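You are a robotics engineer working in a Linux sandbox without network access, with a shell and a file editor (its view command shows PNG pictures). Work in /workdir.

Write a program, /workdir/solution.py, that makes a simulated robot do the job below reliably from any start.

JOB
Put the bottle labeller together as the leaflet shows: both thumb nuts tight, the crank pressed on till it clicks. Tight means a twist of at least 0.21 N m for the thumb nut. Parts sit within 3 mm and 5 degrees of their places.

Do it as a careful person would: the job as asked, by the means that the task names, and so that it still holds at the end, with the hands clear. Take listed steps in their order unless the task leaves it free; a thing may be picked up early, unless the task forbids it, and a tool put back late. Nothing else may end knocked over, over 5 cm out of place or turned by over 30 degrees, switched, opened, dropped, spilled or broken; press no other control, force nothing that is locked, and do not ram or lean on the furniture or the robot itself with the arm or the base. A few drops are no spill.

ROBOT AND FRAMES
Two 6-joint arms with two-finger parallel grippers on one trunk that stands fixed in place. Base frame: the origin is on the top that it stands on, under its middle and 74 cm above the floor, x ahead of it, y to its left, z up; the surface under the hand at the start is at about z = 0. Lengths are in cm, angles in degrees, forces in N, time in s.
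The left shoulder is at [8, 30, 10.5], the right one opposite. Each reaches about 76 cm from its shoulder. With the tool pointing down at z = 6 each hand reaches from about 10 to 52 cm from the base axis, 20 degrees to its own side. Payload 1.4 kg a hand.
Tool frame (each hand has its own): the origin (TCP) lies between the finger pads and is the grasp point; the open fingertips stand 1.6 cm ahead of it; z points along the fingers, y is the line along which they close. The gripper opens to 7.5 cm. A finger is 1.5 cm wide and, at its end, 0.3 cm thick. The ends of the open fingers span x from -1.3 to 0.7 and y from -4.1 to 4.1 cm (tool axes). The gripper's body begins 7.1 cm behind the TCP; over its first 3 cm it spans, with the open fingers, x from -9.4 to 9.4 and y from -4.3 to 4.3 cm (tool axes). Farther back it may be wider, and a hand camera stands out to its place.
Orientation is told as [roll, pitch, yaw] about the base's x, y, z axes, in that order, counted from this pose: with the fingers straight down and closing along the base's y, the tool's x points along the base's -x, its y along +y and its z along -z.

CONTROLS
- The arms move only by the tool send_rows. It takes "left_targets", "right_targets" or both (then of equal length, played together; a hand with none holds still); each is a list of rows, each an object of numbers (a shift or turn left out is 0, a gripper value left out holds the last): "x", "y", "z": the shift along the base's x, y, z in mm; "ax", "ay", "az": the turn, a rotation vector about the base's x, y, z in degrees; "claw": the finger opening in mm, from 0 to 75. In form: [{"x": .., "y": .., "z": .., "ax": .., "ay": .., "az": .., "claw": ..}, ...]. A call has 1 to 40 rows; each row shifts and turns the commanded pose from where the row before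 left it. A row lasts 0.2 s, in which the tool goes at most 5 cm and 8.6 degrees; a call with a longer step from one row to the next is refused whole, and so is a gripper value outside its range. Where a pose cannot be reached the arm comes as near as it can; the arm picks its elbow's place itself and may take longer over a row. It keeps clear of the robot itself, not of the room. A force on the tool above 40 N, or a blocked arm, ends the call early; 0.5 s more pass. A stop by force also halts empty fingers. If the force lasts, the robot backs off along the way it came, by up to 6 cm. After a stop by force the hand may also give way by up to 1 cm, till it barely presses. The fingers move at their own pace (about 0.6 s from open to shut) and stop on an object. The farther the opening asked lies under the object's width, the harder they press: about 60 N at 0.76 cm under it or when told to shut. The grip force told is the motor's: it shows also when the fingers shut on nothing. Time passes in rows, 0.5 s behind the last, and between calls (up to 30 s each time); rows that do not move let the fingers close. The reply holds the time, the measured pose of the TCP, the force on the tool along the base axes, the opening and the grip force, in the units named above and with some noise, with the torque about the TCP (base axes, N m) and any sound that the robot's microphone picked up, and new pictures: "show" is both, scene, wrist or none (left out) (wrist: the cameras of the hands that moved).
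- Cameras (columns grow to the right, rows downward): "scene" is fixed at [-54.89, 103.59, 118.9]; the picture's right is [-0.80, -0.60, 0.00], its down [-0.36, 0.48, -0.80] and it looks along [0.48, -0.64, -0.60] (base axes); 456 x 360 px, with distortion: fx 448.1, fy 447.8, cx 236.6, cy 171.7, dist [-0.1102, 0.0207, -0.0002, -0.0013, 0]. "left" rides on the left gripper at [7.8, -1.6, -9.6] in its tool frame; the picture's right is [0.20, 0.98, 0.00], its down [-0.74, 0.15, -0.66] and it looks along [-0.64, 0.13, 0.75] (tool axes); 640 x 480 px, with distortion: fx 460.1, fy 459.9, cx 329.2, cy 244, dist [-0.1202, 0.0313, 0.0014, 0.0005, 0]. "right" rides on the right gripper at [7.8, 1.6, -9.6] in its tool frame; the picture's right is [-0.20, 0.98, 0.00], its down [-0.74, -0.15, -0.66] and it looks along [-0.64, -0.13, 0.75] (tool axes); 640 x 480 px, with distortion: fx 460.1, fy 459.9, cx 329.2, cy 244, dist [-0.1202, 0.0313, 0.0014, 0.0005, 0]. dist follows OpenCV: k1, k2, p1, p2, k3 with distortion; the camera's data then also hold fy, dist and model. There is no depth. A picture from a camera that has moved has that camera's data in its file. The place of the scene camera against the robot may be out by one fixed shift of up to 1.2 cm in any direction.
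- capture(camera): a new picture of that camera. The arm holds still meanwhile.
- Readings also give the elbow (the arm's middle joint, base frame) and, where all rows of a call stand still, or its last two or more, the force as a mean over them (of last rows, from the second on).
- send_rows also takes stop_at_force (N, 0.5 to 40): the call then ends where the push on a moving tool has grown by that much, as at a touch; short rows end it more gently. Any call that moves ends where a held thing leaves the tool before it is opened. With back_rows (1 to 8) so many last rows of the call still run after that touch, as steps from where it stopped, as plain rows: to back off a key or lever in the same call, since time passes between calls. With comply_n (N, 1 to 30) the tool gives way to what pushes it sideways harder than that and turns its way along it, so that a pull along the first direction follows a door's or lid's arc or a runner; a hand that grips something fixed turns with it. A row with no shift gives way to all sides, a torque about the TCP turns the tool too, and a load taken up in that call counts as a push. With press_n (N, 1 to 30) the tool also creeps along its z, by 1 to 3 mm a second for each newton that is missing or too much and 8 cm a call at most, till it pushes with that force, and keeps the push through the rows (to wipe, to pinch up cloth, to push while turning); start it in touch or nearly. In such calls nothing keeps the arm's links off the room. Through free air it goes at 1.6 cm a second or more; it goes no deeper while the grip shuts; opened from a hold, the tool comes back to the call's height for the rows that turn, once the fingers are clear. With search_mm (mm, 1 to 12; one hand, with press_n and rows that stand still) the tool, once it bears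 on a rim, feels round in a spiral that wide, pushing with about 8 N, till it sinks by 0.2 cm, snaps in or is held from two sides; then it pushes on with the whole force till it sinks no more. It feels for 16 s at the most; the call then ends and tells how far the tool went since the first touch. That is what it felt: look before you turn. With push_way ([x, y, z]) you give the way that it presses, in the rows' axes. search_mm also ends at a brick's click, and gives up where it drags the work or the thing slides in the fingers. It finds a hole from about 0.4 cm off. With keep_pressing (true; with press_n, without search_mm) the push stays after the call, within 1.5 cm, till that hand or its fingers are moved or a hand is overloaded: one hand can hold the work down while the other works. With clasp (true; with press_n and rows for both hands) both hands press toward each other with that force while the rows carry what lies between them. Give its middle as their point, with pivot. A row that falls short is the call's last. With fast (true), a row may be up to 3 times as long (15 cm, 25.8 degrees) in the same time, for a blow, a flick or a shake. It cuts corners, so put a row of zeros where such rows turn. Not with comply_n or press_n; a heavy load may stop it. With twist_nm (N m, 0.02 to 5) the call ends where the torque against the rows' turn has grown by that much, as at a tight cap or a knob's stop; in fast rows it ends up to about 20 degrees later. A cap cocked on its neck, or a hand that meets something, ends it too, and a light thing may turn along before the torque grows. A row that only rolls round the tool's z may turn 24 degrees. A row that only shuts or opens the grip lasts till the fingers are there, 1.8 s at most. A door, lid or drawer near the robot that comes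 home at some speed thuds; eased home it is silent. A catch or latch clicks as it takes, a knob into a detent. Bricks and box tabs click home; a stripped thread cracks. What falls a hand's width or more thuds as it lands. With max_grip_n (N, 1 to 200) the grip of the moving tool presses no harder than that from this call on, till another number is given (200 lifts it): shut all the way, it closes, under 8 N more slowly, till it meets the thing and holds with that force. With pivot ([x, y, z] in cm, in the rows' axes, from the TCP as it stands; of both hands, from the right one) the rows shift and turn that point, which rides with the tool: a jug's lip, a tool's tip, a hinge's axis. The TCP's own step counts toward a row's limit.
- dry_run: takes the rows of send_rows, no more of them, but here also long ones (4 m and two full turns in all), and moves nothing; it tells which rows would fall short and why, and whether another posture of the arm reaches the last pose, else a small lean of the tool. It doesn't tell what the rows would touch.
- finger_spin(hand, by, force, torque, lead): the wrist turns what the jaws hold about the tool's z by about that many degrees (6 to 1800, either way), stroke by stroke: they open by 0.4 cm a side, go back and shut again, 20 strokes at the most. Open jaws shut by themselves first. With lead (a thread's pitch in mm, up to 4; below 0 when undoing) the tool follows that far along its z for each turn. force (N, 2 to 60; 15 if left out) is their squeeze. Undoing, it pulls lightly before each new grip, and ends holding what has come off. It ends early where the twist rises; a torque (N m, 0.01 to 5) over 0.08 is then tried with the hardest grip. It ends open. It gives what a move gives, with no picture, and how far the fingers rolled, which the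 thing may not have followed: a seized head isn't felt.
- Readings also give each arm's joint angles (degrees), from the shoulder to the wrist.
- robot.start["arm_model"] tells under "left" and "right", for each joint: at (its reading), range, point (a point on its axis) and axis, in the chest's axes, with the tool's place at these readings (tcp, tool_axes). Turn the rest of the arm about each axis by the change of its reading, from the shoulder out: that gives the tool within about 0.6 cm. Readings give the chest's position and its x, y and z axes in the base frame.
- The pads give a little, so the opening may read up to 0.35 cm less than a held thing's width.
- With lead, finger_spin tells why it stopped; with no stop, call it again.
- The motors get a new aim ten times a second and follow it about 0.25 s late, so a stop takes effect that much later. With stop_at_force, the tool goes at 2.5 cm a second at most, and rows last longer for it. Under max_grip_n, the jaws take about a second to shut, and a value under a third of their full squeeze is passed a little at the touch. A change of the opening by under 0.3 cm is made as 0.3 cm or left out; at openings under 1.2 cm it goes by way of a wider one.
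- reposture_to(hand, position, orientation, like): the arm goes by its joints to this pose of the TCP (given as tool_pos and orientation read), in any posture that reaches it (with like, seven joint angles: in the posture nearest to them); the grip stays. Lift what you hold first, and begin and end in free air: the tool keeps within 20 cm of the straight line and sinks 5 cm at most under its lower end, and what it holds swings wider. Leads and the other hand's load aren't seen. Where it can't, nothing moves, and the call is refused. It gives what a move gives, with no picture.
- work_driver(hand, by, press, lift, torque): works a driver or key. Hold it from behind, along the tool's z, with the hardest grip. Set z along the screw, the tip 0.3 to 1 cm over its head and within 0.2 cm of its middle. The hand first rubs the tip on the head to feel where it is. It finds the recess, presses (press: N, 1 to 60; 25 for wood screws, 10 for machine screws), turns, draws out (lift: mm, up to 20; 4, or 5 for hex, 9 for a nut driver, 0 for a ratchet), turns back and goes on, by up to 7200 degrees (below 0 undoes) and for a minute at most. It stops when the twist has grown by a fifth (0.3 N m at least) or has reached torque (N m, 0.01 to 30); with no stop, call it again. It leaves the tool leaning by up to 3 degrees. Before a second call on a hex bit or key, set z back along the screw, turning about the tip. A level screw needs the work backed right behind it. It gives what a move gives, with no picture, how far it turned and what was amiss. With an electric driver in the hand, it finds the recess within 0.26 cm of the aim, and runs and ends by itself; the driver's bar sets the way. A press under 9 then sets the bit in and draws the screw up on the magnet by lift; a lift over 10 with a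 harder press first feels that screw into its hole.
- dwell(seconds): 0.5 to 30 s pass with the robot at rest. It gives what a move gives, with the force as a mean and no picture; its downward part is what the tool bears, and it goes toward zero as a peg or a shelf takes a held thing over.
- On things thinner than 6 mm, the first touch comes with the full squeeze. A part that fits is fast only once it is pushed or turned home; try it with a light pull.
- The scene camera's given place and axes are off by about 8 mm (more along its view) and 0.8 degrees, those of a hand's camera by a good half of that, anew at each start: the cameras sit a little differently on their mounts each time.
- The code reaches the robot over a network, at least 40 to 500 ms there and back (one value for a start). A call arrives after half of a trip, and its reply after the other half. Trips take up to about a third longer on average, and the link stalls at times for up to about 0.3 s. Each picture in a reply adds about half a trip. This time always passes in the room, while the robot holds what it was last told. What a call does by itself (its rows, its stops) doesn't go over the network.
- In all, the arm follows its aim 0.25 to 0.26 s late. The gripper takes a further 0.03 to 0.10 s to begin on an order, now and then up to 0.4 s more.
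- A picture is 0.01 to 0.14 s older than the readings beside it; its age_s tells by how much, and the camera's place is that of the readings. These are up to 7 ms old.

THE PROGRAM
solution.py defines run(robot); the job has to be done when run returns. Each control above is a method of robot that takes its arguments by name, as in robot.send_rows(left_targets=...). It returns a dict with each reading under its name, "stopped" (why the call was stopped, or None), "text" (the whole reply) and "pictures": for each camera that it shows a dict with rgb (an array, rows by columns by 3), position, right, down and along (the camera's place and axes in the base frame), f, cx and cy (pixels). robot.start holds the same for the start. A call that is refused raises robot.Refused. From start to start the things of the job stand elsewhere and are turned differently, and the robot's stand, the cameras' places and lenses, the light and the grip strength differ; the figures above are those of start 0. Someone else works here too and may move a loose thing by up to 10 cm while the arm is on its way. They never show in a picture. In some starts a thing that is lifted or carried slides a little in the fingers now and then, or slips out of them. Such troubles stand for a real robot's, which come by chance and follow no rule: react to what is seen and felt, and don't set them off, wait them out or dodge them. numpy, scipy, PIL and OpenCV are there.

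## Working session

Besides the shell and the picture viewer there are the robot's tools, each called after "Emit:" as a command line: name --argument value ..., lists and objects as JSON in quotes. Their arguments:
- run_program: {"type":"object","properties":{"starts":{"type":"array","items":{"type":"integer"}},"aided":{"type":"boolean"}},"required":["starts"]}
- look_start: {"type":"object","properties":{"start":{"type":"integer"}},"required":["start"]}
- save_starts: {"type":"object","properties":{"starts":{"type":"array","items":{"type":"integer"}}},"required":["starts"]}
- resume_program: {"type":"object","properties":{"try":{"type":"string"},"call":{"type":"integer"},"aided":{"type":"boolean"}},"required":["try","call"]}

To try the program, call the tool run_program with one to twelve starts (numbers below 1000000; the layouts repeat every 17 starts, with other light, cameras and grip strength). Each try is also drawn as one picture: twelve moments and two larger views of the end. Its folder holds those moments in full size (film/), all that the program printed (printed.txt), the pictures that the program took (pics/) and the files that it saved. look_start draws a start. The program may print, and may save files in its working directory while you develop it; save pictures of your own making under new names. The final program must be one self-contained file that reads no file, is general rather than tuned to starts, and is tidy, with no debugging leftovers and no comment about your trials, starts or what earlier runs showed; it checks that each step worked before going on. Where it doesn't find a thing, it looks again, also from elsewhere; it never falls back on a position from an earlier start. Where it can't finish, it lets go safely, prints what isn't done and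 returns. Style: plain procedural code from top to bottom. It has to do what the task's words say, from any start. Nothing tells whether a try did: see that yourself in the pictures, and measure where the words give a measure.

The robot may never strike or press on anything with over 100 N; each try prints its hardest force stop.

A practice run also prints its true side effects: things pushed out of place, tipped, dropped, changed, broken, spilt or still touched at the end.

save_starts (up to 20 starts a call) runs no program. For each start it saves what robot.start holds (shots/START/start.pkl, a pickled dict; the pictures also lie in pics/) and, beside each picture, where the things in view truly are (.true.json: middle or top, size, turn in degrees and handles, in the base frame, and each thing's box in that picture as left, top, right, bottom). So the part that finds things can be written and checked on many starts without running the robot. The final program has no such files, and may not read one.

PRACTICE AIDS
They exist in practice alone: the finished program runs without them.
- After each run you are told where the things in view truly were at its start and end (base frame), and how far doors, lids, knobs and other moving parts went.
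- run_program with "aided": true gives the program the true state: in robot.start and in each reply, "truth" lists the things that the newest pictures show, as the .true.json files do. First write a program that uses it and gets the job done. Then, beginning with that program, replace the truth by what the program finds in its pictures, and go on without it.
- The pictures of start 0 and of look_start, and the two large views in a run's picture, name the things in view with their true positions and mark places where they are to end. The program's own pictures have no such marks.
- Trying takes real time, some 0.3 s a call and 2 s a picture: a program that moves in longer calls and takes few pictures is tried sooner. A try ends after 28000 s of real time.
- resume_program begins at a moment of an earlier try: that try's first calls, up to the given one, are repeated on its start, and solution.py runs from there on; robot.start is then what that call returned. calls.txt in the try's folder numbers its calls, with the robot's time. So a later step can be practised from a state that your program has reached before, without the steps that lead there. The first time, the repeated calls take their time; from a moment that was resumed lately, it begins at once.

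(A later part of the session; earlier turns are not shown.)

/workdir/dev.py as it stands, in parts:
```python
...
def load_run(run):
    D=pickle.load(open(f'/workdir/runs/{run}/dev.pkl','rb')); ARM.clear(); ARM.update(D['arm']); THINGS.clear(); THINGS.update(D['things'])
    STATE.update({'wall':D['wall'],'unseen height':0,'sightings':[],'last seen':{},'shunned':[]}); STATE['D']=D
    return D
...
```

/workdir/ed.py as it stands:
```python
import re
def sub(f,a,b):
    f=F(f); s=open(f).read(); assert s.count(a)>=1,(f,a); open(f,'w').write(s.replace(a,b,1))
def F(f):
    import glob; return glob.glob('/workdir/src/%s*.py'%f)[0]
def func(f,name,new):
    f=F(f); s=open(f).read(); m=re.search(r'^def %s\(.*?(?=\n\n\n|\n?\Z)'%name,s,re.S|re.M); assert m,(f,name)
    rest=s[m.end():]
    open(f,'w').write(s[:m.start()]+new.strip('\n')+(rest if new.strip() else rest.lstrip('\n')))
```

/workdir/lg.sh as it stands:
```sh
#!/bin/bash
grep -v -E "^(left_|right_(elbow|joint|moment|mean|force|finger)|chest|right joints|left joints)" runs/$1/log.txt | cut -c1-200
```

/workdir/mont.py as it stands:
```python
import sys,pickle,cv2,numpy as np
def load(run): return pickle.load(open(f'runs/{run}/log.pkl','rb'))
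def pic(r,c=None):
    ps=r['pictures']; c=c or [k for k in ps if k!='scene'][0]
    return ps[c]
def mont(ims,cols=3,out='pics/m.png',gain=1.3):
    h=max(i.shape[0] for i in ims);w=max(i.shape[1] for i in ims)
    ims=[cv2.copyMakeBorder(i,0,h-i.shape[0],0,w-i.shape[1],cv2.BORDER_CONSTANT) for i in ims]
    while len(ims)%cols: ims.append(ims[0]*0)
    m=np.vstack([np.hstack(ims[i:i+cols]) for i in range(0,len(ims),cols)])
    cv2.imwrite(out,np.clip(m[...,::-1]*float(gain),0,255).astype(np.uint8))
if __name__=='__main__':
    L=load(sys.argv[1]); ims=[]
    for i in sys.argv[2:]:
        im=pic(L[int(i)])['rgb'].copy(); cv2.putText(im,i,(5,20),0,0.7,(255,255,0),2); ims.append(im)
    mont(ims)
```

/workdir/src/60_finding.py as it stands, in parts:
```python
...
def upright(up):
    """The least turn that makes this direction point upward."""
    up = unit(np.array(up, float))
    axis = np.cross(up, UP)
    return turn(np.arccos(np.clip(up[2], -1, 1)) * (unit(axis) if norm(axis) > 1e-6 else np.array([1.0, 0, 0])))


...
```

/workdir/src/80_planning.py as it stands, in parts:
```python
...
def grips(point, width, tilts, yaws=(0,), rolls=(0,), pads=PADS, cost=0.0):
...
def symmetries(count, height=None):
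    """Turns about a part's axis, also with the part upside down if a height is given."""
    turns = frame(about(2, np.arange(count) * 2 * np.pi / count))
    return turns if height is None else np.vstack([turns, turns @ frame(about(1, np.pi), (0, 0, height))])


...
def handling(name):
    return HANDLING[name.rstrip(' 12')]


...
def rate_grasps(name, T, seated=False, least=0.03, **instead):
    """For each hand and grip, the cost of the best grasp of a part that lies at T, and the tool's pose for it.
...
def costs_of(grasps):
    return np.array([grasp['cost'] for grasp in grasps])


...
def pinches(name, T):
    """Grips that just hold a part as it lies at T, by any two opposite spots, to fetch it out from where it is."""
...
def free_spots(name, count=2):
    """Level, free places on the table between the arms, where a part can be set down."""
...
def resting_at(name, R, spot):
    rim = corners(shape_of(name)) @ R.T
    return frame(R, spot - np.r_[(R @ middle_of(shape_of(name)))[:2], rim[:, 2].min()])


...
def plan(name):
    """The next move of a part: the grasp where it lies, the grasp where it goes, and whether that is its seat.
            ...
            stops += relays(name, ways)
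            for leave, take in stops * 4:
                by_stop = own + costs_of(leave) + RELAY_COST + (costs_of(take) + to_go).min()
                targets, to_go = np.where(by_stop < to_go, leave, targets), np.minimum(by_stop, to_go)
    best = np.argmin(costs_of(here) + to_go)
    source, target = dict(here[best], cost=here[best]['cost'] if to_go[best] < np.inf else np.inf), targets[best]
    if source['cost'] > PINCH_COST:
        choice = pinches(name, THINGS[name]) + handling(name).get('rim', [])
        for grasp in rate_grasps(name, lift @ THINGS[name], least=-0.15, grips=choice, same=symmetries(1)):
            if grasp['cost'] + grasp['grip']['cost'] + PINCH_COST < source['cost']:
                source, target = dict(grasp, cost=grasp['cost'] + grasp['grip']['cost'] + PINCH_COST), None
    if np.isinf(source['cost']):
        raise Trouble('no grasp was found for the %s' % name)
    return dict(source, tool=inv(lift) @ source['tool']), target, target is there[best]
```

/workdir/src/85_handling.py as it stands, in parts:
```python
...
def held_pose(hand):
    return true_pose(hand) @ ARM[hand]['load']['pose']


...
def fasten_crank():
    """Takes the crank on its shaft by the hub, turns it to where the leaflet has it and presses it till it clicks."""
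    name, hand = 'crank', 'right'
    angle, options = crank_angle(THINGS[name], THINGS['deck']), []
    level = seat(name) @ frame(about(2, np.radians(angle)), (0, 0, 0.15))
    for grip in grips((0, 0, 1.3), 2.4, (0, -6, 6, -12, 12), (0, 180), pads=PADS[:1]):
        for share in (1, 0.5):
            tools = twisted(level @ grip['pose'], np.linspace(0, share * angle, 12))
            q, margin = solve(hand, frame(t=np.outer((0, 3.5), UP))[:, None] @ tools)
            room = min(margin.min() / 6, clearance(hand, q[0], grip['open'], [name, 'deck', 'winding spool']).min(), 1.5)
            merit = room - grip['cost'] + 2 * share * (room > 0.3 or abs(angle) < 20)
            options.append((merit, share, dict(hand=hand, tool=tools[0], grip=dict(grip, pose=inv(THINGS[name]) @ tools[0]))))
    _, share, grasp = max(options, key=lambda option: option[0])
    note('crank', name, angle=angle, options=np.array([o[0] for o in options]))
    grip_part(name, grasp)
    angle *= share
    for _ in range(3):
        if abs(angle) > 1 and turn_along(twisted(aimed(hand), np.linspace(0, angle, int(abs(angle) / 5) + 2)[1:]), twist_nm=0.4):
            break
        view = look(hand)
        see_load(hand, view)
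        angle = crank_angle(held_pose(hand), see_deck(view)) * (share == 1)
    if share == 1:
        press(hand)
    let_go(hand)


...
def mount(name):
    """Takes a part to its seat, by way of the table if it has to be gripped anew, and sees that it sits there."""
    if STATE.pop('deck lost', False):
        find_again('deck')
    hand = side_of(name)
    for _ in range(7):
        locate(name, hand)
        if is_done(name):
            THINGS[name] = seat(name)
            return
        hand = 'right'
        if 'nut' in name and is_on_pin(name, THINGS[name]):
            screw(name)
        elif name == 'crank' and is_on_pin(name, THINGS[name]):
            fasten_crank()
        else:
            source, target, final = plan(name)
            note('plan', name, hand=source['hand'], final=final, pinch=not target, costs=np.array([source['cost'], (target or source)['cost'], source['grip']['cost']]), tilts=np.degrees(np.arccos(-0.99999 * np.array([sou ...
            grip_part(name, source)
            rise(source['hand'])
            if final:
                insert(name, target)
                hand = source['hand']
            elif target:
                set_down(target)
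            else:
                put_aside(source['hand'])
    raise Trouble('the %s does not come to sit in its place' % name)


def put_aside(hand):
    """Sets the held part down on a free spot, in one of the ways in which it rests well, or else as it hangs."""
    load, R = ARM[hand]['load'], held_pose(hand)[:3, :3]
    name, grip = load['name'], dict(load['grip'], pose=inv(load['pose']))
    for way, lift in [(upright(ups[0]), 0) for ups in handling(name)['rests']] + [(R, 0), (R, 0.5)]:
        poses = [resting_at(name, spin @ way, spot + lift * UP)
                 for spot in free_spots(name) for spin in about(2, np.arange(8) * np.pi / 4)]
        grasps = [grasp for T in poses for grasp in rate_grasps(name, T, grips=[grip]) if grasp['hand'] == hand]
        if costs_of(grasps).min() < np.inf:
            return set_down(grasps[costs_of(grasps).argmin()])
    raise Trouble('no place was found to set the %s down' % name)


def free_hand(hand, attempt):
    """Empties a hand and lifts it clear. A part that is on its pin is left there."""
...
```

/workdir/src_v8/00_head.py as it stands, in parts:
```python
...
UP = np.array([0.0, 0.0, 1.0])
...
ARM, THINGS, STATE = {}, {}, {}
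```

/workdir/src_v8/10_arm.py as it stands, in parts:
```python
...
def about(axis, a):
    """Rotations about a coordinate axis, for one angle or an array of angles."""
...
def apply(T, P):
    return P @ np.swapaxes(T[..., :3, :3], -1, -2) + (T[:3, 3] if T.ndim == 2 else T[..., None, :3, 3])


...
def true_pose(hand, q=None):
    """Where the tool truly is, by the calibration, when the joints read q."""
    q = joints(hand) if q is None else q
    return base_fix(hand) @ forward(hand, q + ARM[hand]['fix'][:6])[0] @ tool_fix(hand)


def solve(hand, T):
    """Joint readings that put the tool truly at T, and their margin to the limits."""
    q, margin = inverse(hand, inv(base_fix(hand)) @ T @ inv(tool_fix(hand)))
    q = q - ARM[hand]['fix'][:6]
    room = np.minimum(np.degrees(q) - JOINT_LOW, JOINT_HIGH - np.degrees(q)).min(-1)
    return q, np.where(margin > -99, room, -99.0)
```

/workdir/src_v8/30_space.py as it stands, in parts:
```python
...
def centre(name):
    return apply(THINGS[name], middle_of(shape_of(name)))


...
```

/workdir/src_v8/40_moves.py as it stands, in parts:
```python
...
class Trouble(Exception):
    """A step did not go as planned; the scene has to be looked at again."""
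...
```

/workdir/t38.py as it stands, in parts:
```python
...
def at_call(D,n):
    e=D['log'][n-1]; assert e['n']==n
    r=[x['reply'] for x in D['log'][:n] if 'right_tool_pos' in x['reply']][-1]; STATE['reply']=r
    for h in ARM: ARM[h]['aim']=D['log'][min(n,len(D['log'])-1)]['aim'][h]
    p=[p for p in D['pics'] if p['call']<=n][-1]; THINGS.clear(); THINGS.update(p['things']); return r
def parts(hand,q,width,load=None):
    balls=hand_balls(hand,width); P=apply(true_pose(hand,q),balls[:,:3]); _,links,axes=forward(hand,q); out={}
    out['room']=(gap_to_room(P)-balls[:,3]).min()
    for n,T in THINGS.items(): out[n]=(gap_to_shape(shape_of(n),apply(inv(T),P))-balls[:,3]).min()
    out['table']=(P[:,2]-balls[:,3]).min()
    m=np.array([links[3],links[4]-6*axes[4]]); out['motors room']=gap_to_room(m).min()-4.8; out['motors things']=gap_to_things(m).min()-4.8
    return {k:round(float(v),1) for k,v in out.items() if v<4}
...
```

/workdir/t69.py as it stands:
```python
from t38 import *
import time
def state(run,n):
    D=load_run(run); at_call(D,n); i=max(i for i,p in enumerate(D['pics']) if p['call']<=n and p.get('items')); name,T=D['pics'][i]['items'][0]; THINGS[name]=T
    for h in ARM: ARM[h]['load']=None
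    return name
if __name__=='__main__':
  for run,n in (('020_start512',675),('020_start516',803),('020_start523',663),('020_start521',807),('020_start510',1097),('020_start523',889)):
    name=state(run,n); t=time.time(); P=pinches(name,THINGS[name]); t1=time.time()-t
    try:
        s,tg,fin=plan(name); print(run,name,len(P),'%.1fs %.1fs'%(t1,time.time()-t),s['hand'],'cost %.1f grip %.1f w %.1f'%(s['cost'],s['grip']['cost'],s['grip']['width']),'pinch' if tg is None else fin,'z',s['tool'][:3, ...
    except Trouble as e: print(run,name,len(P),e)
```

```bash
cd /workdir; grep -h -o -E "'heard': '[^']*'|leant[^']*|hardest[^,]*" runs/025_*/log.txt | sort | uniq -c; ./lg.sh 025_start714 | awk '/mount crank/{f=1} f' | grep -v -E " (over|follow|lower|deck|press|turn) " | cut -c1-190 | head -70
```

```text
      1 'heard': 'pop'
     11 'heard': 'snap'
      1 'heard': 'thud'
1084   2433 mount crank real=1652.85
1090   2451 locate crank score=0.65 moved=[1.4 -0.3 -1.2 -1.0 0.9 -0.2] pic184
1090   2451 check crank beside=38.10 over=-7.37 lean=93.32
1090   2451 plan crank hand=right final=False pinch=True costs=[9.38 9.38 2.66] tilts=[40.55 40.55] at=[46.29 -58.23 1.49]
1095   2470 approach crank score=0.69 moved=[-0.8 2.1 -0.2 -0.1 -0.1 -0.1] pic187
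1102   2480 closed crank width=2.04 off=[0.09 -0.00 -0.13] force=60.00
1103   2484 trouble  text=no place was found to set the crank down | None
1121   2511 mount crank real=1698.11
1129   2524 locate crank score=0.28 moved=[7.3 -0.7 -1.4 2.0 2.2 11.1] pic188
1143   2558 search crank score=0.41 at=[49.29 -58.50 0.68]
1166   2630 search crank score=0.44 at=[50.18 -59.05 0.45]
1192   2724 search crank score=0.44 at=[50.18 -59.05 0.45]
1199   2772 locate crank score=0.43 moved=[4.0 -1.8 -6.9 -4.2 -9.9 10.7] pic220
1199   2772 check crank beside=40.63 over=-7.70 lean=46.56
1199   2772 plan crank hand=right final=False pinch=True costs=[49.45 49.45 4.10] tilts=[35.60 35.60] at=[48.15 -60.18 0.91]
1204   2784 approach crank score=0.31 moved=[-0.0 0.2 0.1 0.0 -0.0 0.0] pic223
1211   2794 closed crank width=2.20 off=[-0.49 -0.00 0.58] force=59.70
1211   2794 trouble  text=the fingers missed the crank | None
1215   2800 mount crank real=1872.41
1223   2819 locate crank score=0.43 moved=[1.6 1.5 0.2 10.9 -25.6 7.9] pic224
1223   2819 check crank beside=40.47 over=-7.20 lean=72.83
1223   2819 trouble  text=no grasp was found for the crank | None
1227   2830 mount crank real=1884.67
1235   2850 locate crank score=0.42 moved=[4.7 -0.8 0.8 0.9 -15.1 -5.1] pic227
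1235   2850 check crank beside=40.64 over=-7.09 lean=87.96
1235   2850 plan crank hand=right final=False pinch=True costs=[9.55 9.55 2.92] tilts=[52.87 52.87] at=[48.79 -60.10 1.02]
1241   2871 approach crank score=0.26 moved=[-0.8 0.2 2.4 -0.0 0.0 -0.1] pic230
1248   2881 closed crank width=2.28 off=[-0.05 0.00 -0.03] force=60.10
1252   2898 load crank share=0.49 moved=[-1.9 2.4 15.9 0.7 -48.6 0.4] pic231
1252   2898 room crank margin=22.76 gap=2.87
1267   2929 locate crank score=0.16 moved=[0.3 6.3 -1.2 -7.9 1.8 11.3] pic232
1282   2964 search crank score=0.70 at=[16.45 -12.83 1.17]
1288   2989 locate crank score=0.61 moved=[-0.7 0.8 0.9 0.7 -0.1 0.0] pic242
1288   2989 check crank beside=22.13 over=-8.01 lean=88.80
1288   2989 plan crank hand=right final=False pinch=False costs=[0.71 0.72 0.00] tilts=[6.67 5.72] at=[19.11 -11.94 1.09]
1294   3016 approach crank score=0.65 moved=[-0.1 0.2 0.0 -0.0 -0.1 -0.3] pic245
1301   3026 closed crank width=2.04 off=[-0.01 0.00 0.03] force=60.10
1304   3034 load crank share=0.60 moved=[0.5 0.5 0.4 0.3 -0.1 -0.0] pic246
1304   3034 room crank margin=25.02 gap=0.41
1318   3063 locate crank score=0.64 moved=[-0.7 -0.2 -2.2 5.6 -7.5 1.3] pic247
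1318   3063 check crank beside=22.55 over=-7.97 lean=89.91
1318   3063 plan crank hand=right final=True pinch=False costs=[0.80 0.97 2.29] tilts=[38.09 52.00] at=[18.00 -7.95 1.21]
1323   3071 approach crank score=0.70 moved=[0.7 0.2 -0.6 0.4 -0.6 0.3] pic250
1330   3081 closed crank width=1.44 off=[0.11 0.00 0.05] force=60.10
1336   3099 load crank share=0.73 moved=[-0.7 0.1 0.2 0.2 0.3 -0.0] pic251
1336   3099 room crank margin=20.87 gap=1.35
1339   3102 load crank share=0.75 moved=[-0.2 -0.1 0.3 0.2 0.2 -0.1] pic252
1339   3102 room crank margin=20.74 gap=1.43
1358   3132 pinned crank free=0.61 score=0.41 off=[0.27 0.21 0.11]
1358   3132 locate crank score=0.61 moved=[1.1 -0.3 -1.8 0.0 6.8 0.8] pic253
1358   3132 check crank beside=0.27 over=0.21 lean=6.10
1358   3132 crank crank angle=-14.66 options=[2.96 2.00 3.37 2.37 1.58 0.68 3.25 2.25 0.14 -0.69 -4.66 -4.28 -5.01 -4.70 -4.58 -4.14 -5.36 -5.13 -4.53 -4.02]
1363   3142 approach crank score=0.64 moved=[-0.6 0.4 -0.8 0.1 0.0 0.1] pic256
1370   3152 closed crank width=2.28 off=[-0.03 0.00 -0.11] force=60.50
1372   3153 load crank share=0.63 moved=[-0.7 0.4 0.0 -0.1 -0.0 -0.1] pic257
1373   3153 load crank share=0.61 moved=[-0.1 -0.0 0.1 -0.1 -0.1 -0.1] pic258
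1374   3153 load crank share=0.63 moved=[-0.1 0.0 0.0 -0.1 -0.1 -0.0] pic259
1383 ! {'heard': 'snap'}
1394   3192 pinned crank free=0.59 score=0.60 off=[0.01 -0.07 0.00]
1394   3192 locate crank score=0.60 moved=[-2.2 -0.3 2.9 -0.4 -5.0 0.5] pic260
1394   3192 check crank beside=0.02 over=-0.01 lean=0.09
1394   3192 mount peel plate real=2083.94
1400   3209 pinned peel plate free=0.74 score=0.71 off=[0.03 -0.08 0.00]
1400   3209 locate peel plate score=0.71 moved=[-0.0 0.0 0.0 -0.1 0.1 0.1] pic263
1400   3209 check peel plate beside=0.00 over=0.00 lean=0.11
```

```bash
cd /workdir && cat > t77.py <<'E'
from t69 import *
name=state('025_start714',1090); D=STATE['D']; print(name,'wall',STATE['wall'],centre(name))
here=rate_grasps(name,THINGS[name],least=-0.15); print('regular',sorted((round(g['cost'],1),round(g['grip']['cost'],1),g['hand'],g['grip']['width']) for g in here if g['cost']<99)[:8])
P=pinches(name,THINGS[name]); G=rate_grasps(name,THINGS[name],least=-0.15,grips=P,same=symmetries(1)); G=sorted((g for g in G if g['cost']<99),key=lambda g:g['cost']+g['grip']['cost'])
T0=THINGS.pop(name)
for g in G[:8]:
    grip=g['grip']; R=T0[:3,:3]; THINGS[name]=T0; q=solve('right',g['tool'])[0]; pr=parts('right',q,grip['open']); del THINGS[name]
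    out=[]
    for least in (0.03,-0.15,-0.4):
      out.append([round(float(min(x['cost'] for spot in free_spots(name) for spin in about(2,np.arange(8)*np.pi/4) for x in rate_grasps(name,resting_at(name,spin@way,spot+lift*UP),least=least,grips=[grip]) if x['hand']=='right')),1) for way,lift in [(upright(u[0]),0) for u in handling(name)['rests']]+[(R,0),(R,0.5)]])
    print(round(g['cost'],1),round(grip['cost'],1),grip['width'],pr,out)
E
python t77.py; for r in 014_start102 019_start408 020_start510; do ./lg.sh $r | grep -E " (plan|closed) crank" | cut -c1-150; done
```

```text
crank wall -60.434251704043575 [ 46.29 -58.23   1.49]
regular [(np.float64(1.2), np.float64(1.1), 'right', 1.9), (np.float64(1.3), np.float64(2.3), 'right', 1.9), (np.float64(1.4), np.float64(3.6), 'right', 1.9), (np.float64(2.5), np.float64(3.4), 'right', 1.9), (np.float64(3.1), np.float64(2.1), 'right', 1.9), (np.float64(26.6), np.float64(0.9), 'right', 1.9)]
0.7 2.5 2.0 {'room': 1.7, 'right board': 0.7, 'holders': 1.7, 'crank': 0.6, 'table': 1.5} [[inf, inf, inf, inf, inf], [inf, inf, inf, 30.0, 30.2], [inf, inf, inf, 30.0, 30.2]]
1.1 2.1 2.0 {'room': 0.8, 'right board': 0.6, 'holders': 1.6, 'crank': 0.6, 'table': 0.3} [[inf, inf, inf, 1.0, 0.4], [inf, inf, inf, 1.0, 0.4], [inf, inf, inf, 1.0, 0.4]]
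0.7 2.6 2.0 {'room': 1.9, 'right board': 0.9, 'holders': 1.8, 'crank': 0.6, 'table': 1.7} [[inf, inf, inf, inf, inf], [inf, inf, inf, inf, inf], [inf, inf, inf, 83.9, 84.2]]
1.3 2.2 2.0 {'room': 0.6, 'right board': 0.3, 'holders': 1.6, 'crank': 0.5, 'table': 1.1} [[inf, inf, inf, 1.1, 1.1], [inf, inf, inf, 1.1, 1.1], [inf, inf, inf, 1.1, 1.1]]
0.7 2.8 2.0 {'room': 1.1, 'right board': 0.8, 'holders': 1.8, 'crank': 0.6, 'table': 1.6} [[inf, inf, inf, 3.1, 3.2], [inf, inf, inf, 3.1, 3.2], [inf, inf, inf, 3.1, 3.2]]
1.0 2.6 2.0 {'room': 0.6, 'right board': 1.4, 'holders': 1.8, 'crank': 0.6, 'table': 2.2} [[inf, inf, inf, 1.1, 1.2], [inf, inf, inf, 1.1, 1.2], [inf, inf, inf, 1.1, 1.2]]
0.8 2.8 2.0 {'room': 1.6, 'right board': 1.1, 'holders': 1.8, 'crank': 0.6, 'table': 0.7} [[inf, inf, inf, 0.4, 0.4], [inf, inf, inf, 0.4, 0.4], [inf, inf, inf, 0.4, 0.4]]
0.8 2.9 2.0 {'room': 2.3, 'right board': 0.5, 'holders': 1.8, 'crank': 0.6, 'table': 1.2} [[inf, inf, inf, inf, inf], [inf, inf, inf, inf, inf], [inf, inf, inf, inf, inf]]
1127   2581 plan crank hand=right final=False costs=[1.14 1.24 0.31] tilts=[16.43 16.43] at=[46.58 -58.08 1.97]
1139   2599 closed crank width=2.05 off=[-0.05 -0.00 0.06] force=60.00
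1181   2703 plan crank hand=right final=False costs=[0.37 0.71 0.00] tilts=[5.70 5.70] at=[18.83 -8.23 1.23]
1193   2723 closed crank width=2.05 off=[-0.00 -0.00 -0.15] force=59.90
1213   2763 plan crank hand=right final=True costs=[1.14 0.87 2.50] tilts=[26.49 62.00] at=[18.06 -8.07 1.14]
1225   2785 closed crank width=1.43 off=[-0.02 -0.00 0.03] force=60.50
1268   2864 closed crank width=2.29 off=[-0.00 0.00 -0.20] force=60.00
 985   2153 plan crank hand=right final=False costs=[0.75 1.21 0.63] tilts=[22.75 35.71] at=[46.27 -58.13 2.06]
 997   2178 closed crank width=2.04 off=[-0.14 0.00 0.14] force=60.00
1036   2270 plan crank hand=right final=True costs=[1.78 1.02 2.50] tilts=[27.74 62.00] at=[17.58 -13.88 1.08]
1048   2291 closed crank width=1.44 off=[0.06 -0.00 0.00] force=60.10
1088   2359 closed crank width=2.28 off=[-0.02 0.00 -0.02] force=60.20
1130   2620 plan crank hand=right final=False costs=[28.61 0.99 1.83] tilts=[12.79 35.71] at=[46.23 -58.10 1.83]
1142   2652 closed crank width=2.05 off=[-0.03 -0.00 0.03] force=59.90
1162   2700 plan crank hand=right final=True costs=[0.96 0.81 2.50] tilts=[28.19 62.00] at=[17.90 -14.69 1.18]
1174   2727 closed crank width=1.45 off=[0.09 -0.00 0.01] force=60.00
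1219   2810 closed crank width=2.30 off=[-0.04 -0.00 -0.14] force=60.00
```

```bash
cd /workdir && ./lg.sh 025_start725 | awk '/mount crank/{f=1} f' | grep -v -E " (over|follow|lower|deck|press|turn|room) " | cut -c1-190 | head -40; grep -h -E "pop|thud" runs/025_*/log.txt | cut -c1-200; grep -l "'pop'" runs/025_*/log.txt; for r in runs/025_*; do echo $(basename $r) $(./lg.sh $(basename $r) | grep -E " (hop|again|update|search|trouble) " | awk '{print $3"-"$4$5}' | uniq -c | tr -s ' \n' ' '); done
```

```text
 966   1908 mount crank real=1423.85
 972   1923 locate crank score=0.48 moved=[4.3 -1.1 -2.2 -0.9 -1.3 0.7] pic156
 972   1923 check crank beside=25.51 over=-7.35 lean=88.79
 972   1923 plan crank hand=right final=False pinch=True costs=[8.00 8.00 1.65] tilts=[23.29 23.29] at=[43.62 -49.55 1.46]
 977   1942 approach crank score=0.54 moved=[0.1 -0.3 0.2 -0.0 0.1 0.2] pic159
 984   1950 closed crank width=0.60 off=[0.10 0.00 -0.09] force=53.40
 984   1950 trouble  text=the fingers missed the crank | None
 988   1956 mount crank real=1450.05
 996   1973 locate crank score=0.57 moved=[-1.1 -7.2 1.8 -1.3 1.0 -10.7] pic160
 996   1973 check crank beside=25.91 over=-7.12 lean=90.11
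 996   1973 plan crank hand=right final=True pinch=False costs=[4.38 1.18 2.50] tilts=[32.55 62.00] at=[43.52 -50.30 1.66]
1002   1994 approach crank score=0.60 moved=[0.2 -1.0 3.1 -0.1 0.1 -0.1] pic163
1009   2003 closed crank width=1.41 off=[0.01 0.00 0.33] force=53.30
1014   2013 load crank share=0.53 moved=[-1.9 0.3 4.6 -0.1 1.2 0.4] pic164
1017   2015 load crank share=0.67 moved=[0.1 0.0 0.2 0.2 -0.6 -0.3] pic165
1039   2048 pinned crank free=0.61 score=0.44 off=[0.13 0.24 0.10]
1039   2048 locate crank score=0.61 moved=[-1.0 1.3 -1.0 -1.2 5.8 1.9] pic166
1039   2048 check crank beside=0.13 over=0.24 lean=5.66
1039   2048 crank crank angle=0.21 options=[3.50 2.50 3.37 2.37 3.35 2.35 3.25 2.25 2.15 1.15 -6.44 -7.44 -6.73 -7.73 -6.41 -7.41 -7.02 -8.02 -6.40 -7.40]
1044   2063 approach crank score=0.65 moved=[0.4 0.2 0.3 0.1 -0.1 0.3] pic169
1051   2070 closed crank width=2.28 off=[-0.14 0.00 -0.10] force=52.90
1052   2070 load crank share=0.64 moved=[-0.1 -0.8 0.2 -0.0 0.4 0.5] pic170
1053   2070 load crank share=0.65 moved=[-0.4 -0.0 0.4 -0.0 -0.2 0.1] pic171
1054   2070 load crank share=0.66 moved=[-0.3 -0.1 0.3 0.0 -0.2 -0.0] pic172
1062 ! {'heard': 'snap'}
1074   2099 pinned crank free=0.56 score=0.58 off=[0.09 0.11 0.01]
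1074   2099 locate crank score=0.58 moved=[-2.4 0.3 4.1 0.2 -6.1 -0.2] pic173
1074   2099 check crank beside=0.01 over=0.00 lean=0.15
1074   2099 mount peel plate real=1556.50
1080   2120 pinned peel plate free=0.60 score=0.57 off=[0.41 -0.15 0.00]
1080   2120 locate peel plate score=0.57 moved=[-0.1 -2.1 0.8 5.9 -0.2 -0.4] pic176
1080   2120 check peel plate beside=0.21 over=0.08 lean=5.90
1080   2120 plan peel plate hand=right final=True pinch=False costs=[0.40 0.19 0.25] tilts=[13.32 12.00] at=[35.38 -31.56 4.50]
1086   2136 approach peel plate score=0.76 moved=[0.4 1.9 0.1 -0.2 0.1 0.5] pic179
1093   2145 closed peel plate width=0.45 off=[-0.15 0.00 -0.12] force=53.20
1098   2149 load peel plate share=0.82 moved=[-0.5 0.2 -0.2 -0.1 0.1 0.1] pic180
1101   2151 load peel plate share=0.82 moved=[-0.2 -0.0 0.0 -0.0 -0.1 0.0] pic181
1121   2181 pinned peel plate free=0.65 score=0.67 off=[0.16 0.10 0.00]
1121   2181 locate peel plate score=0.67 moved=[-1.7 -1.4 -0.8 0.1 0.8 -0.8] pic182
1121   2181 check peel plate beside=0.02 over=0.08 lean=0.11
 994 ! {'head pan, tilt': [-14.2, 56.3], 'heard': 'pop'}
1126 ! {'stopped': 'stopped in row 10 (right hand): the held thing left the tool; the commanded pose is now the measured one', 'heard': 'thud', 'stopped in row 10 (right hand)': 'the held thing left t
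runs/025_start719/log.txt
025_start714 1 search-crankscore=0.68 1 search-labelreel 3 hop-pressroller 1 trouble-text=theright 1 search-bridgebar 1 hop-peelplate 1 trouble-text=noplace 1 search-crankscore=0.41 2 search-crankscore=0.44 1 trouble-text=thefingers 1 trouble-text=nograsp 1 search-crankscore=0.70
025_start715 1 again-deckshare=0.61 1 trouble-text=theright 1 search-thumbnut
025_start716 1 search-reelplate
025_start719 1 trouble-text=theright 1 search-bridgebar
025_start720 1 search-thumbnut 1 hop-peelplate
025_start722 1 hop-thumbnut 1 trouble-text=theright 1 search-pressroller
025_start725 1 trouble-text=theright 1 search-windingspool 1 trouble-text=thefingers
025_start726 1 search-reelcover 1 hop-thumbnut 1 hop-bridgebar
025_start727 1 trouble-text=theright 1 search-reelcover 1 trouble-text=theright 3 search-bridgebar 1 hop-peelplate 1 trouble-text=theright 1 search-crankscore=0.67
025_start730 1 again-deckshare=0.68
```

```bash
cd /workdir && ./lg.sh 025_start719 | awk '$1>=975' | grep -v -E " (over|follow|deck|room) " | cut -c1-190 | head -60; ./lg.sh 025_start727 | grep -E " (search|trouble) " | cut -c1-200
```

```text
 975 ! {'head pan, tilt': [-14.2, 56.3]}
 975   2335 press  miss=[-0.5 -0.2 1.5 -0.0 0.1 -0.2] sag=0.55 force=[1.80 -0.20 3.90]
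 976 ! {'head pan, tilt': [-14.2, 56.3]}
 976   2337 press  miss=[-0.3 0.1 2.4 -0.0 0.1 -0.2] sag=0.81 force=[1.10 -0.20 6.30]
 977 ! {'head pan, tilt': [-14.2, 56.3]}
 977   2338 press  miss=[-0.4 0.1 2.7 -0.0 0.1 -0.2] sag=1.13 force=[1.70 0.00 8.80]
 978 ! {'head pan, tilt': [-14.2, 56.3]}
 978   2340 press  miss=[-0.6 -0.2 2.9 -0.0 0.1 -0.2] sag=1.46 force=[2.30 -0.30 10.00]
 979 ! {'head pan, tilt': [-14.2, 56.3]}
 979   2341 press  miss=[-0.6 0.3 3.3 0.0 0.3 -0.2] sag=1.77 force=[0.10 0.60 12.40]
 980 ! {'head pan, tilt': [-14.2, 56.3]}
 980   2342 press  miss=[-0.9 0.5 3.8 -0.1 0.5 -0.1] sag=2.07 force=[1.00 0.90 12.90]
 981 ! {'head pan, tilt': [-14.2, 56.3]}
 981   2344 press  miss=[-0.5 -0.2 4.1 -0.1 0.6 -0.2] sag=2.39 force=[1.70 -1.40 14.30]
 982 ! {'head pan, tilt': [-14.2, 56.3]}
 982   2345 press  miss=[-0.7 0.6 4.4 -0.2 0.9 -0.2] sag=2.71 force=[1.00 -0.30 15.70]
 983 ! {'head pan, tilt': [-14.2, 56.3]}
 983   2347 press  miss=[-0.8 0.5 4.8 -0.1 0.9 -0.2] sag=3.02 force=[0.10 0.40 18.00]
 984 ! {'head pan, tilt': [-14.2, 56.3]}
 984   2348 press  miss=[-0.5 0.1 5.2 -0.1 1.1 -0.2] sag=3.33 force=[1.00 0.30 18.70]
 985 ! {'head pan, tilt': [-14.2, 56.3]}
 985   2350 press  miss=[-0.6 0.4 5.4 -0.1 1.3 -0.2] sag=3.66 force=[0.30 -0.30 20.40]
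 986 ! {'head pan, tilt': [-14.2, 56.3]}
 986   2351 press  miss=[-0.5 0.6 5.8 -0.2 1.6 -0.2] sag=3.97 force=[-0.70 0.70 23.30]
 987 ! {'head pan, tilt': [-14.2, 56.3]}
 987   2352 press  miss=[-0.3 0.6 6.0 -0.2 1.8 -0.2] sag=4.30 force=[-0.60 1.60 23.50]
 988 ! {'head pan, tilt': [-14.2, 56.3]}
 988   2354 press  miss=[-0.2 1.0 6.4 -0.2 1.9 -0.2] sag=4.61 force=[0.00 0.60 25.80]
 989 ! {'head pan, tilt': [-14.2, 56.3]}
 989   2355 press  miss=[0.8 0.2 7.2 -0.2 2.0 -0.3] sag=4.88 force=[-0.20 0.70 27.00]
 990 ! {'head pan, tilt': [-14.2, 56.3]}
 990   2356 press  miss=[1.3 -0.1 7.8 -0.2 1.9 -0.3] sag=5.17 force=[-0.30 -0.70 28.80]
 991 ! {'head pan, tilt': [-14.2, 56.3]}
 991   2358 press  miss=[1.3 0.1 9.4 -0.2 2.0 -0.3] sag=5.36 force=[-0.30 -0.40 30.00]
 992 ! {'head pan, tilt': [-14.2, 56.3], 'heard': 'snap'}
 992   2359 press  miss=[1.3 0.7 11.1 -0.1 2.1 -0.3] sag=5.54 force=[-1.60 0.40 30.60]
 993 ! {'head pan, tilt': [-14.2, 56.3]}
 994 ! {'head pan, tilt': [-14.2, 56.3], 'heard': 'pop'}
 995 ! {'head pan, tilt': [-14.2, 56.3]}
 996 ! {'head pan, tilt': [-14.2, 56.3]}
 997 ! {'head pan, tilt': [-14.2, 56.3]}
 998 ! {'head pan, tilt': [-14.2, 56.3]}
 999 ! {'head pan, tilt': [-14.2, 56.3]}
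1000 ! {'head pan, tilt': [-14.2, 56.3]}
1001 ! {'head pan, tilt': [-14.2, 56.3]}
1002 ! {'head pan, tilt': [-14.2, 56.3]}
1003 ! {'head pan, tilt': [-14.2, 56.3]}
1005 ! {'head pan, tilt': [-14.2, 56.3]}
1007 ! {'head pan, tilt': [-14.2, 56.3]}
1008   2393 pinned crank free=0.62 score=0.41 off=[0.20 0.21 0.11]
1008   2393 locate crank score=0.62 moved=[-1.3 -1.2 1.5 1.1 0.2 0.0] pic163
1008   2393 check crank beside=0.20 over=0.21 lean=6.43
1008   2393 crank crank angle=-0.07 options=[3.50 2.50 3.37 2.37 2.70 1.70 3.25 2.25 1.42 0.42 -5.87 -6.87 -6.14 -7.13 -5.87 -6.86 -6.40 -7.40 -5.88 -6.87]
1009 ! {'head pan, tilt': [-14.2, 56.3]}
1010 ! {'head pan, tilt': [-14.2, 56.3]}
1011 ! {'head pan, tilt': [-14.2, 56.3]}
1012 ! {'head pan, tilt': [-14.2, 56.3]}
1013   2406 approach crank score=0.65 moved=[0.1 1.0 -0.2 -0.2 -0.2 0.1] pic166
1014 ! {'head pan, tilt': [-14.2, 56.3]}
1015 ! {'head pan, tilt': [-14.2, 56.3]}
 189    422 trouble  text=the right hand was stopped on its way | stopped in row 1 (right hand): the held thing left the tool; the commanded pose is now the measured one
 208    468 search reel cover score=0.71 at=[36.29 -1.39 0.83]
 623   1341 trouble  text=the right hand was stopped on its way | stopped in row 10 (right hand): the held thing left the tool; the commanded pose is now the measured one
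 644   1384 search bridge bar score=0.83 at=[25.81 -45.35 1.45]
 695   1509 search bridge bar score=0.74 at=[17.73 -12.01 1.08]
 750   1642 search bridge bar score=0.62 at=[18.28 -12.02 0.03]
1126   2418 trouble  text=the right hand was stopped on its way | stopped in row 10 (right hand): the held thing left the tool; the commanded pose is now the measured one
1146   2459 search crank score=0.67 at=[32.94 -59.97 2.21]
```

```bash
cd /workdir && for r in runs/0{17,19,20,21,25}_*; do b=$(basename $r); ./lg.sh $b | grep -A1 -E "'heard': '[^']*snap" | grep " press " | sed "s/^/$b /" | cut -c1-130; done | awk '{print $1,$(NF-3),$(NF-2),$(NF-1),$NF}' | paste - - ; ./lg.sh 025_start719 | grep -v "head pan, tilt': \[-14.2, 56.3\]}" | awk '$1>=1015' | grep -v -E " (over|follow|deck|room) " | cut -c1-190 | tail -22; python - <<'E'
import pickle
D=pickle.load(open('/workdir/runs/025_start719/dev.pkl','rb'))
for l in D['log'][989:1001]:
    r=l['reply']
    if 'right_tool_pos' in r: print(l['n'],r['right_tool_pos'],r['right_orientation'],r['right_force'],r['right_moment'],r['right_gripper_width'],r.get('heard'))
E
```

```text
017_start307 sag=2.69 force=[-0.40 -0.30 15.20]	017_start308 sag=2.78 force=[-0.90 -0.60 16.70]
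017_start311 sag=2.69 force=[0.20 -0.80 13.40]	017_start312 sag=2.46 force=[-1.10 0.10 13.50]
017_start314 sag=2.83 force=[0.00 0.40 14.80]	017_start317 sag=2.33 force=[-0.10 -0.90 15.10]
019_start408 sag=2.80 force=[-0.40 -0.40 14.60]	019_start411 sag=2.11 force=[-0.20 -0.50 14.00]
019_start412 sag=2.78 force=[0.50 0.00 14.70]	019_start415 sag=2.42 force=[0.40 1.10 16.20]
019_start417 sag=2.49 force=[0.40 -0.30 14.20]	019_start418 sag=3.05 force=[2.20 0.20 17.70]
019_start420 sag=2.18 force=[0.20 -0.40 12.80]	019_start422 sag=3.08 force=[1.00 -0.30 15.30]
019_start423 sag=2.47 force=[-1.70 -1.30 14.80]	019_start424 sag=2.38 force=[0.90 0.10 14.00]
019_start424 sag=2.93 force=[2.00 0.20 14.50]	020_start510 sag=2.48 force=[-1.80 0.30 14.40]
020_start511 sag=2.42 force=[1.50 0.10 15.50]	020_start512 sag=2.16 force=[-0.10 0.20 14.30]
020_start515 sag=2.39 force=[0.10 -0.50 16.10]	020_start516 sag=2.78 force=[-0.10 0.30 14.00]
020_start518 sag=2.26 force=[-0.70 -0.30 12.70]	020_start521 sag=2.34 force=[0.00 -0.10 14.90]
020_start523 sag=2.15 force=[-1.70 2.30 14.60]	020_start524 sag=3.10 force=[0.30 -0.60 18.60]
020_start526 sag=3.39 force=[0.00 -0.60 15.30]	021_start613 sag=2.62 force=[0.70 0.20 15.40]
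021_start615 sag=2.78 force=[-1.00 -0.90 13.80]	021_start616 sag=2.65 force=[-0.30 -1.30 15.60]
021_start618 sag=2.80 force=[0.00 -0.60 14.20]	021_start620 sag=3.05 force=[0.20 -0.60 13.40]
021_start621 sag=2.44 force=[-0.50 -0.80 13.50]	021_start623 sag=2.35 force=[0.70 -0.50 16.00]
021_start625 sag=2.14 force=[-0.70 0.00 13.20]	021_start626 sag=2.68 force=[1.50 -0.70 14.30]
025_start714 sag=2.79 force=[-1.70 -0.30 15.50]	025_start715 sag=2.41 force=[-0.20 0.50 13.60]
025_start716 sag=2.61 force=[-0.50 -0.60 14.30]	025_start719 sag=5.54 force=[-1.60 0.40 30.60]
025_start719 sag=2.10 force=[0.40 -0.10 11.50]	025_start720 sag=2.17 force=[-0.90 -0.90 14.10]
025_start722 sag=2.69 force=[-0.50 0.00 13.60]	025_start725 sag=2.27 force=[0.70 -0.70 14.40]
025_start726 sag=3.08 force=[-1.30 1.20 16.20]	025_start727 sag=2.14 force=[-0.10 -1.30 12.90]
025_start730 sag=3.05 force=[0.60 -1.00 17.40]	
1020   2417 closed crank width=2.29 off=[-0.05 0.00 -0.32] force=51.60
1021   2417 load crank share=0.60 moved=[-0.3 0.6 1.0 0.2 -0.5 -0.3] pic167
1022   2417 load crank share=0.63 moved=[-0.3 -0.1 0.3 0.2 -0.3 -0.1] pic168
1023   2417 load crank share=0.62 moved=[-0.2 -0.1 0.2 0.1 -0.1 -0.1] pic169
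1024   2421 press  miss=[-0.3 0.0 0.5 0.0 0.1 -0.0] sag=0.30 force=[1.80 -0.30 4.20]
1025   2422 press  miss=[-0.4 -0.2 1.0 -0.1 0.1 -0.0] sag=0.60 force=[0.30 0.30 5.20]
1026   2424 press  miss=[-0.4 -0.2 1.5 -0.1 0.2 -0.0] sag=0.90 force=[3.20 -0.60 7.30]
1027   2425 press  miss=[-0.3 0.5 2.0 -0.1 0.3 0.1] sag=1.20 force=[2.30 0.00 11.30]
1028   2427 press  miss=[-0.3 0.3 2.3 -0.2 0.7 0.1] sag=1.52 force=[1.20 0.40 10.30]
1029   2428 press  miss=[-0.3 -0.0 2.9 -0.2 0.7 -0.0] sag=1.81 force=[0.90 -0.10 11.20]
1030 ! {'head pan, tilt': [-14.2, 56.3], 'heard': 'snap'}
1030   2430 press  miss=[-0.3 0.3 3.5 -0.2 1.2 0.1] sag=2.10 force=[0.40 -0.10 11.50]
1042   2460 pinned crank free=0.57 score=0.57 off=[0.09 -0.03 0.03]
1042   2460 locate crank score=0.57 moved=[-2.2 1.2 4.2 0.5 -4.9 0.4] pic170
1042   2460 check crank beside=0.07 over=0.03 lean=0.03
1042   2460 mount peel plate real=1704.50
1048   2479 pinned peel plate free=0.64 score=0.63 off=[0.15 0.08 0.00]
1048   2479 locate peel plate score=0.63 moved=[0.2 0.2 -0.3 -0.1 0.1 -0.0] pic173
1048   2479 check peel plate beside=0.03 over=-0.03 lean=0.12
990 [37.78, -24.11, 8.14] [1.6, -5.1, -2.8] [-0.3, -0.7, 28.8] [-0.4, 0.28, -0.02] 2.29 None
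991 [37.78, -24.13, 7.98] [1.6, -5.2, -2.8] [-0.3, -0.4, 30.0] [-0.44, 0.26, 0.08] 2.29 None
992 [37.78, -24.19, 7.81] [1.5, -5.3, -2.8] [-1.6, 0.4, 30.6] [-0.57, 0.28, 0.02] 2.29 snap
993 [37.94, -24.17, 8.25] [1.6, -6.0, -2.9] [-2.6, 0.3, 25.6] [-0.36, -0.01, 0.02] 2.29 None
994 [37.94, -24.13, 8.36] [1.5, -5.3, -2.8] [-2.4, -0.2, 19.4] [-0.32, 0.17, 0.03] 2.29 pop
995 [37.97, -24.15, 8.42] [1.3, -4.5, -2.8] [-0.9, -0.4, 12.8] [-0.2, 0.09, -0.01] 2.29 None
996 [37.93, -24.15, 8.52] [1.2, -4.2, -2.8] [-2.0, 0.0, 6.3] [-0.09, 0.05, -0.01] 2.29 None
997 [37.95, -24.2, 8.55] [1.1, -3.5, -2.8] [-1.9, 0.1, 4.3] [0.0, -0.1, -0.02] 2.29 None
998 [37.96, -24.15, 8.67] [1.1, -3.3, -2.7] [-1.8, -1.0, 3.2] [-0.02, -0.04, 0.02] 2.29 None
999 [37.96, -24.19, 8.7] [1.0, -3.1, -2.8] [-2.9, -0.1, 1.8] [-0.01, -0.07, -0.02] 2.29 None
1000 [38.06, -24.18, 8.63] [1.0, -3.0, -2.8] [-1.3, 0.7, -0.1] [0.03, 0.07, -0.03] 4.18 None
1001 [38.11, -24.14, 11.57] [1.0, -2.8, -2.8] [-0.8, -0.3, -0.5] [0.02, -0.02, 0.03] 4.18 None
```

```bash
cd /workdir && ./lg.sh 025_start719 | grep -v "head pan, tilt': \[-14.2, 56.3\]}" | awk '$1>=950 && $1<=976' | grep -v -E " (over|follow|room|lower) " | cut -c1-190; python - <<'E'
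from t38 import *
import glob
for run in sorted(glob.glob('runs/025_*')):
    run=run.split('/')[1]; D=load_run(run)
    for l in D['log']:
        if 'snap' in str(l['reply'].get('heard')):
            i=max(i for i,p in enumerate(D['pics']) if p['call']<l['n']); p=D['pics'][i]; r=at_call(D,p['call']); T=true_pose('right'); ld=p['load']
            tips=np.array([(x,y,z) for x,z in ((0.68,1.6),(-0.3,1.6),(-1.45,0.48)) for y in (-1.2,1.2)])
            print(run,l['n'],'tips over crank bottom',apply(inv(ld['pose']),tips)[:,2].min().round(2),'tips z',apply(T,tips)[:,2].min().round(2),'crank z',(T@ld['pose'])[2,3].round(2),'F',l['reply']['right_force'][2])
E
```

```text
 957   2304 pinned crank free=0.56 score=0.35 off=[0.25 0.30 0.09]
 957   2304 locate crank score=0.56 moved=[1.7 -0.4 -3.9 0.2 6.4 -0.3] pic156
 957   2304 check crank beside=0.25 over=0.30 lean=5.33
 957   2304 crank crank angle=-15.65 options=[3.50 2.50 3.37 2.37 2.75 1.81 3.25 2.25 1.48 0.57 -5.89 -5.39 -6.16 -5.75 -5.89 -5.29 -6.43 -6.12 -5.89 -5.21]
 962   2317 approach crank score=0.66 moved=[-0.4 0.6 -0.5 0.2 0.0 0.1] pic159
 969   2328 closed crank width=2.29 off=[-0.06 -0.00 -0.18] force=50.80
 970   2330 turn  ran=True went=[-0.0 -0.0 0.4 0.3 -0.4 15.4] moment=[0.02 0.03 0.00] force=[1.20 -0.70 0.60] width=2.29
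 971   2330 load crank share=0.59 moved=[0.3 -0.7 0.1 0.1 1.2 0.2] pic160
 971   2330 deck deck share=0.59 count=138 moved=[-0.1 1.3 -0.2 -0.1 0.0 0.1] pic160
 972   2330 load crank share=0.63 moved=[-0.2 -0.1 0.4 -0.1 0.0 0.2] pic161
 972   2330 deck deck share=0.59 count=138 moved=[-0.1 1.3 -0.2 -0.1 0.0 0.1] pic161
 973   2330 load crank share=0.64 moved=[-0.3 -0.0 0.3 -0.0 -0.1 0.1] pic162
 973   2330 deck deck share=0.58 count=138 moved=[-0.1 1.2 -0.2 -0.1 0.0 0.1] pic162
 974   2334 press  miss=[-0.3 0.2 0.4 -0.0 -0.0 -0.1] sag=0.31 force=[0.00 0.70 0.20]
 975   2335 press  miss=[-0.5 -0.2 1.5 -0.0 0.1 -0.2] sag=0.55 force=[1.80 -0.20 3.90]
 976   2337 press  miss=[-0.3 0.1 2.4 -0.0 0.1 -0.2] sag=0.81 force=[1.10 -0.20 6.30]
025_start714 1383 tips over crank bottom 0.17 tips z 7.55 crank z 7.32 F 15.5
025_start715 1042 tips over crank bottom 0.24 tips z 7.58 crank z 7.25 F 13.6
025_start716 1073 tips over crank bottom 0.18 tips z 7.71 crank z 7.46 F 14.3
025_start719 992 tips over crank bottom 0.1 tips z 7.5 crank z 7.31 F 30.6
025_start719 1030 tips over crank bottom 0.17 tips z 7.46 crank z 7.23 F 11.5
025_start720 1059 tips over crank bottom 0.09 tips z 7.61 crank z 7.51 F 14.1
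025_start722 1081 tips over crank bottom 0.17 tips z 7.66 crank z 7.52 F 13.6
025_start725 1062 tips over crank bottom 0.28 tips z 7.68 crank z 7.32 F 14.4
025_start726 993 tips over crank bottom 0.13 tips z 7.59 crank z 7.39 F 16.2
025_start727 1215 tips over crank bottom 0.29 tips z 7.64 crank z 7.28 F 12.9
025_start730 1015 tips over crank bottom 0.34 tips z 7.65 crank z 7.22 F 17.4
```

```bash
cd /workdir && python - <<'E'
from ed import *
sub('85',"(0, 0, 0.15))\n    for grip in grips((0, 0, 1.3)","(0, 0, 0.35))\n    for grip in grips((0, 0, 1.3)")
func('85','put_aside','''def put_aside(hand):
    """Sets the held part down on a free spot, in one of the ways in which it rests well, or else as it hangs."""
    load, R = ARM[hand]['load'], held_pose(hand)[:3, :3]
    name, grip = load['name'], dict(load['grip'], pose=inv(load['pose']))
    ways = [(upright(ups[0]), 0) for ups in handling(name)['rests']]
    ways += [(way, lift) for lift in (0, 0.5, 1) for way in (R, upright(-true_pose(hand)[:3, 2]) @ R)]
    for way, lift in ways:
        poses = [resting_at(name, spin @ way, spot + lift * UP)
                 for spot in free_spots(name, 3) for spin in about(2, np.arange(16) * np.pi / 8)]
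        grasps = [grasp for T in poses for grasp in rate_grasps(name, T, grips=[grip]) if grasp['hand'] == hand]
        if costs_of(grasps).min() < np.inf:
            return set_down(grasps[costs_of(grasps).argmin()])
    raise Trouble('no place was found to set the %s down' % name)
''')
sub('80',"""        for grasp in rate_grasps(name, lift @ THINGS[name], least=-0.15, grips=choice, same=symmetries(1)):
""","""        for grasp in here + rate_grasps(name, lift @ THINGS[name], least=-0.15, grips=choice, same=symmetries(1)):
""")
E
cat > t78.py <<'E'
from t69 import *
import dev
def set_down(g): print('   set down at',g['tool'][:3,3],'tilt %.0f cost %.1f'%(np.degrees(np.arccos(-g['tool'][2,2]*.99999)),g['cost']),'up',(g['tool']@inv(g['grip']['pose']))[2,:3])
dev.set_down=set_down
for run,n in (('025_start714',1090),('025_start725',972),('020_start510',1130),('020_start512',675),('020_start516',803),('020_start523',663),('020_start521',807),('020_start523',889)):
    name=state(run,n); t=time.time()
    try: s,tg,fin=plan(name)
    except Trouble as e: print(run,name,e); continue
    print(run,name,s['hand'],'cost %.1f grip %.1f w %.1f'%(s['cost'],s['grip']['cost'],s['grip']['width']),'aside' if tg is None else fin,'regular' if any(s['grip'] is g for g in handling(name)['grips']) else 'pinch','%.0fs'%(time.time()-t))
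    if tg is None:
        h=s['hand']; ARM[h]['load']=dict(name=name,grip=s['grip'],pose=inv(s['grip']['pose'])); del THINGS[name]
        tp=dev.true_pose; dev.true_pose=lambda hand,q=None: s['tool'] if q is None else tp(hand,q); t=time.time()
        try: put_aside(h)
        except Trouble as e: print('   ',e)
        dev.true_pose=tp; print('   %.0fs'%(time.time()-t))
E
python t78.py
```

```text
025_start714 crank right cost 8.3 grip 1.1 w 1.9 aside regular 11s
   set down at [ 20.25 -17.17   2.63] tilt 37 cost 1.1 up [-0.26 -0.96 -0.06]
   0s
025_start725 crank right cost 7.4 grip 0.3 w 1.9 aside regular 5s
   set down at [ 20.09 -14.21   1.94] tilt 21 cost 1.0 up [ 0.1 -1.   0. ]
   0s
020_start510 crank right cost 7.7 grip 0.9 w 1.9 aside regular 11s
   set down at [18.31 -1.49  2.84] tilt 25 cost 0.3 up [-0.3  -0.95 -0.05]
   1s
020_start512 bridge bar right cost 10.8 grip 3.2 w 2.8 aside pinch 1s
   set down at [18.35 -9.9   2.63] tilt 14 cost 0.3 up [-0.24  0.05  0.97]
   1s
020_start516 bridge bar right cost 8.4 grip 1.8 w 2.6 aside pinch 1s
   set down at [17.96 -7.98  2.2 ] tilt 1 cost 0.4 up [ 0.42 -0.    0.91]
   1s
020_start523 bridge bar right cost 9.8 grip 3.4 w 2.8 aside pinch 1s
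   set down at [ 15.47 -12.49   2.26] tilt 5 cost 0.3 up [-0.38  0.01  0.93]
   1s
020_start521 peel plate right cost 1.1 grip 5.5 w 5.6 False regular 7s
020_start523 peel plate left cost 1.8 grip 5.5 w 5.6 False regular 6s
```

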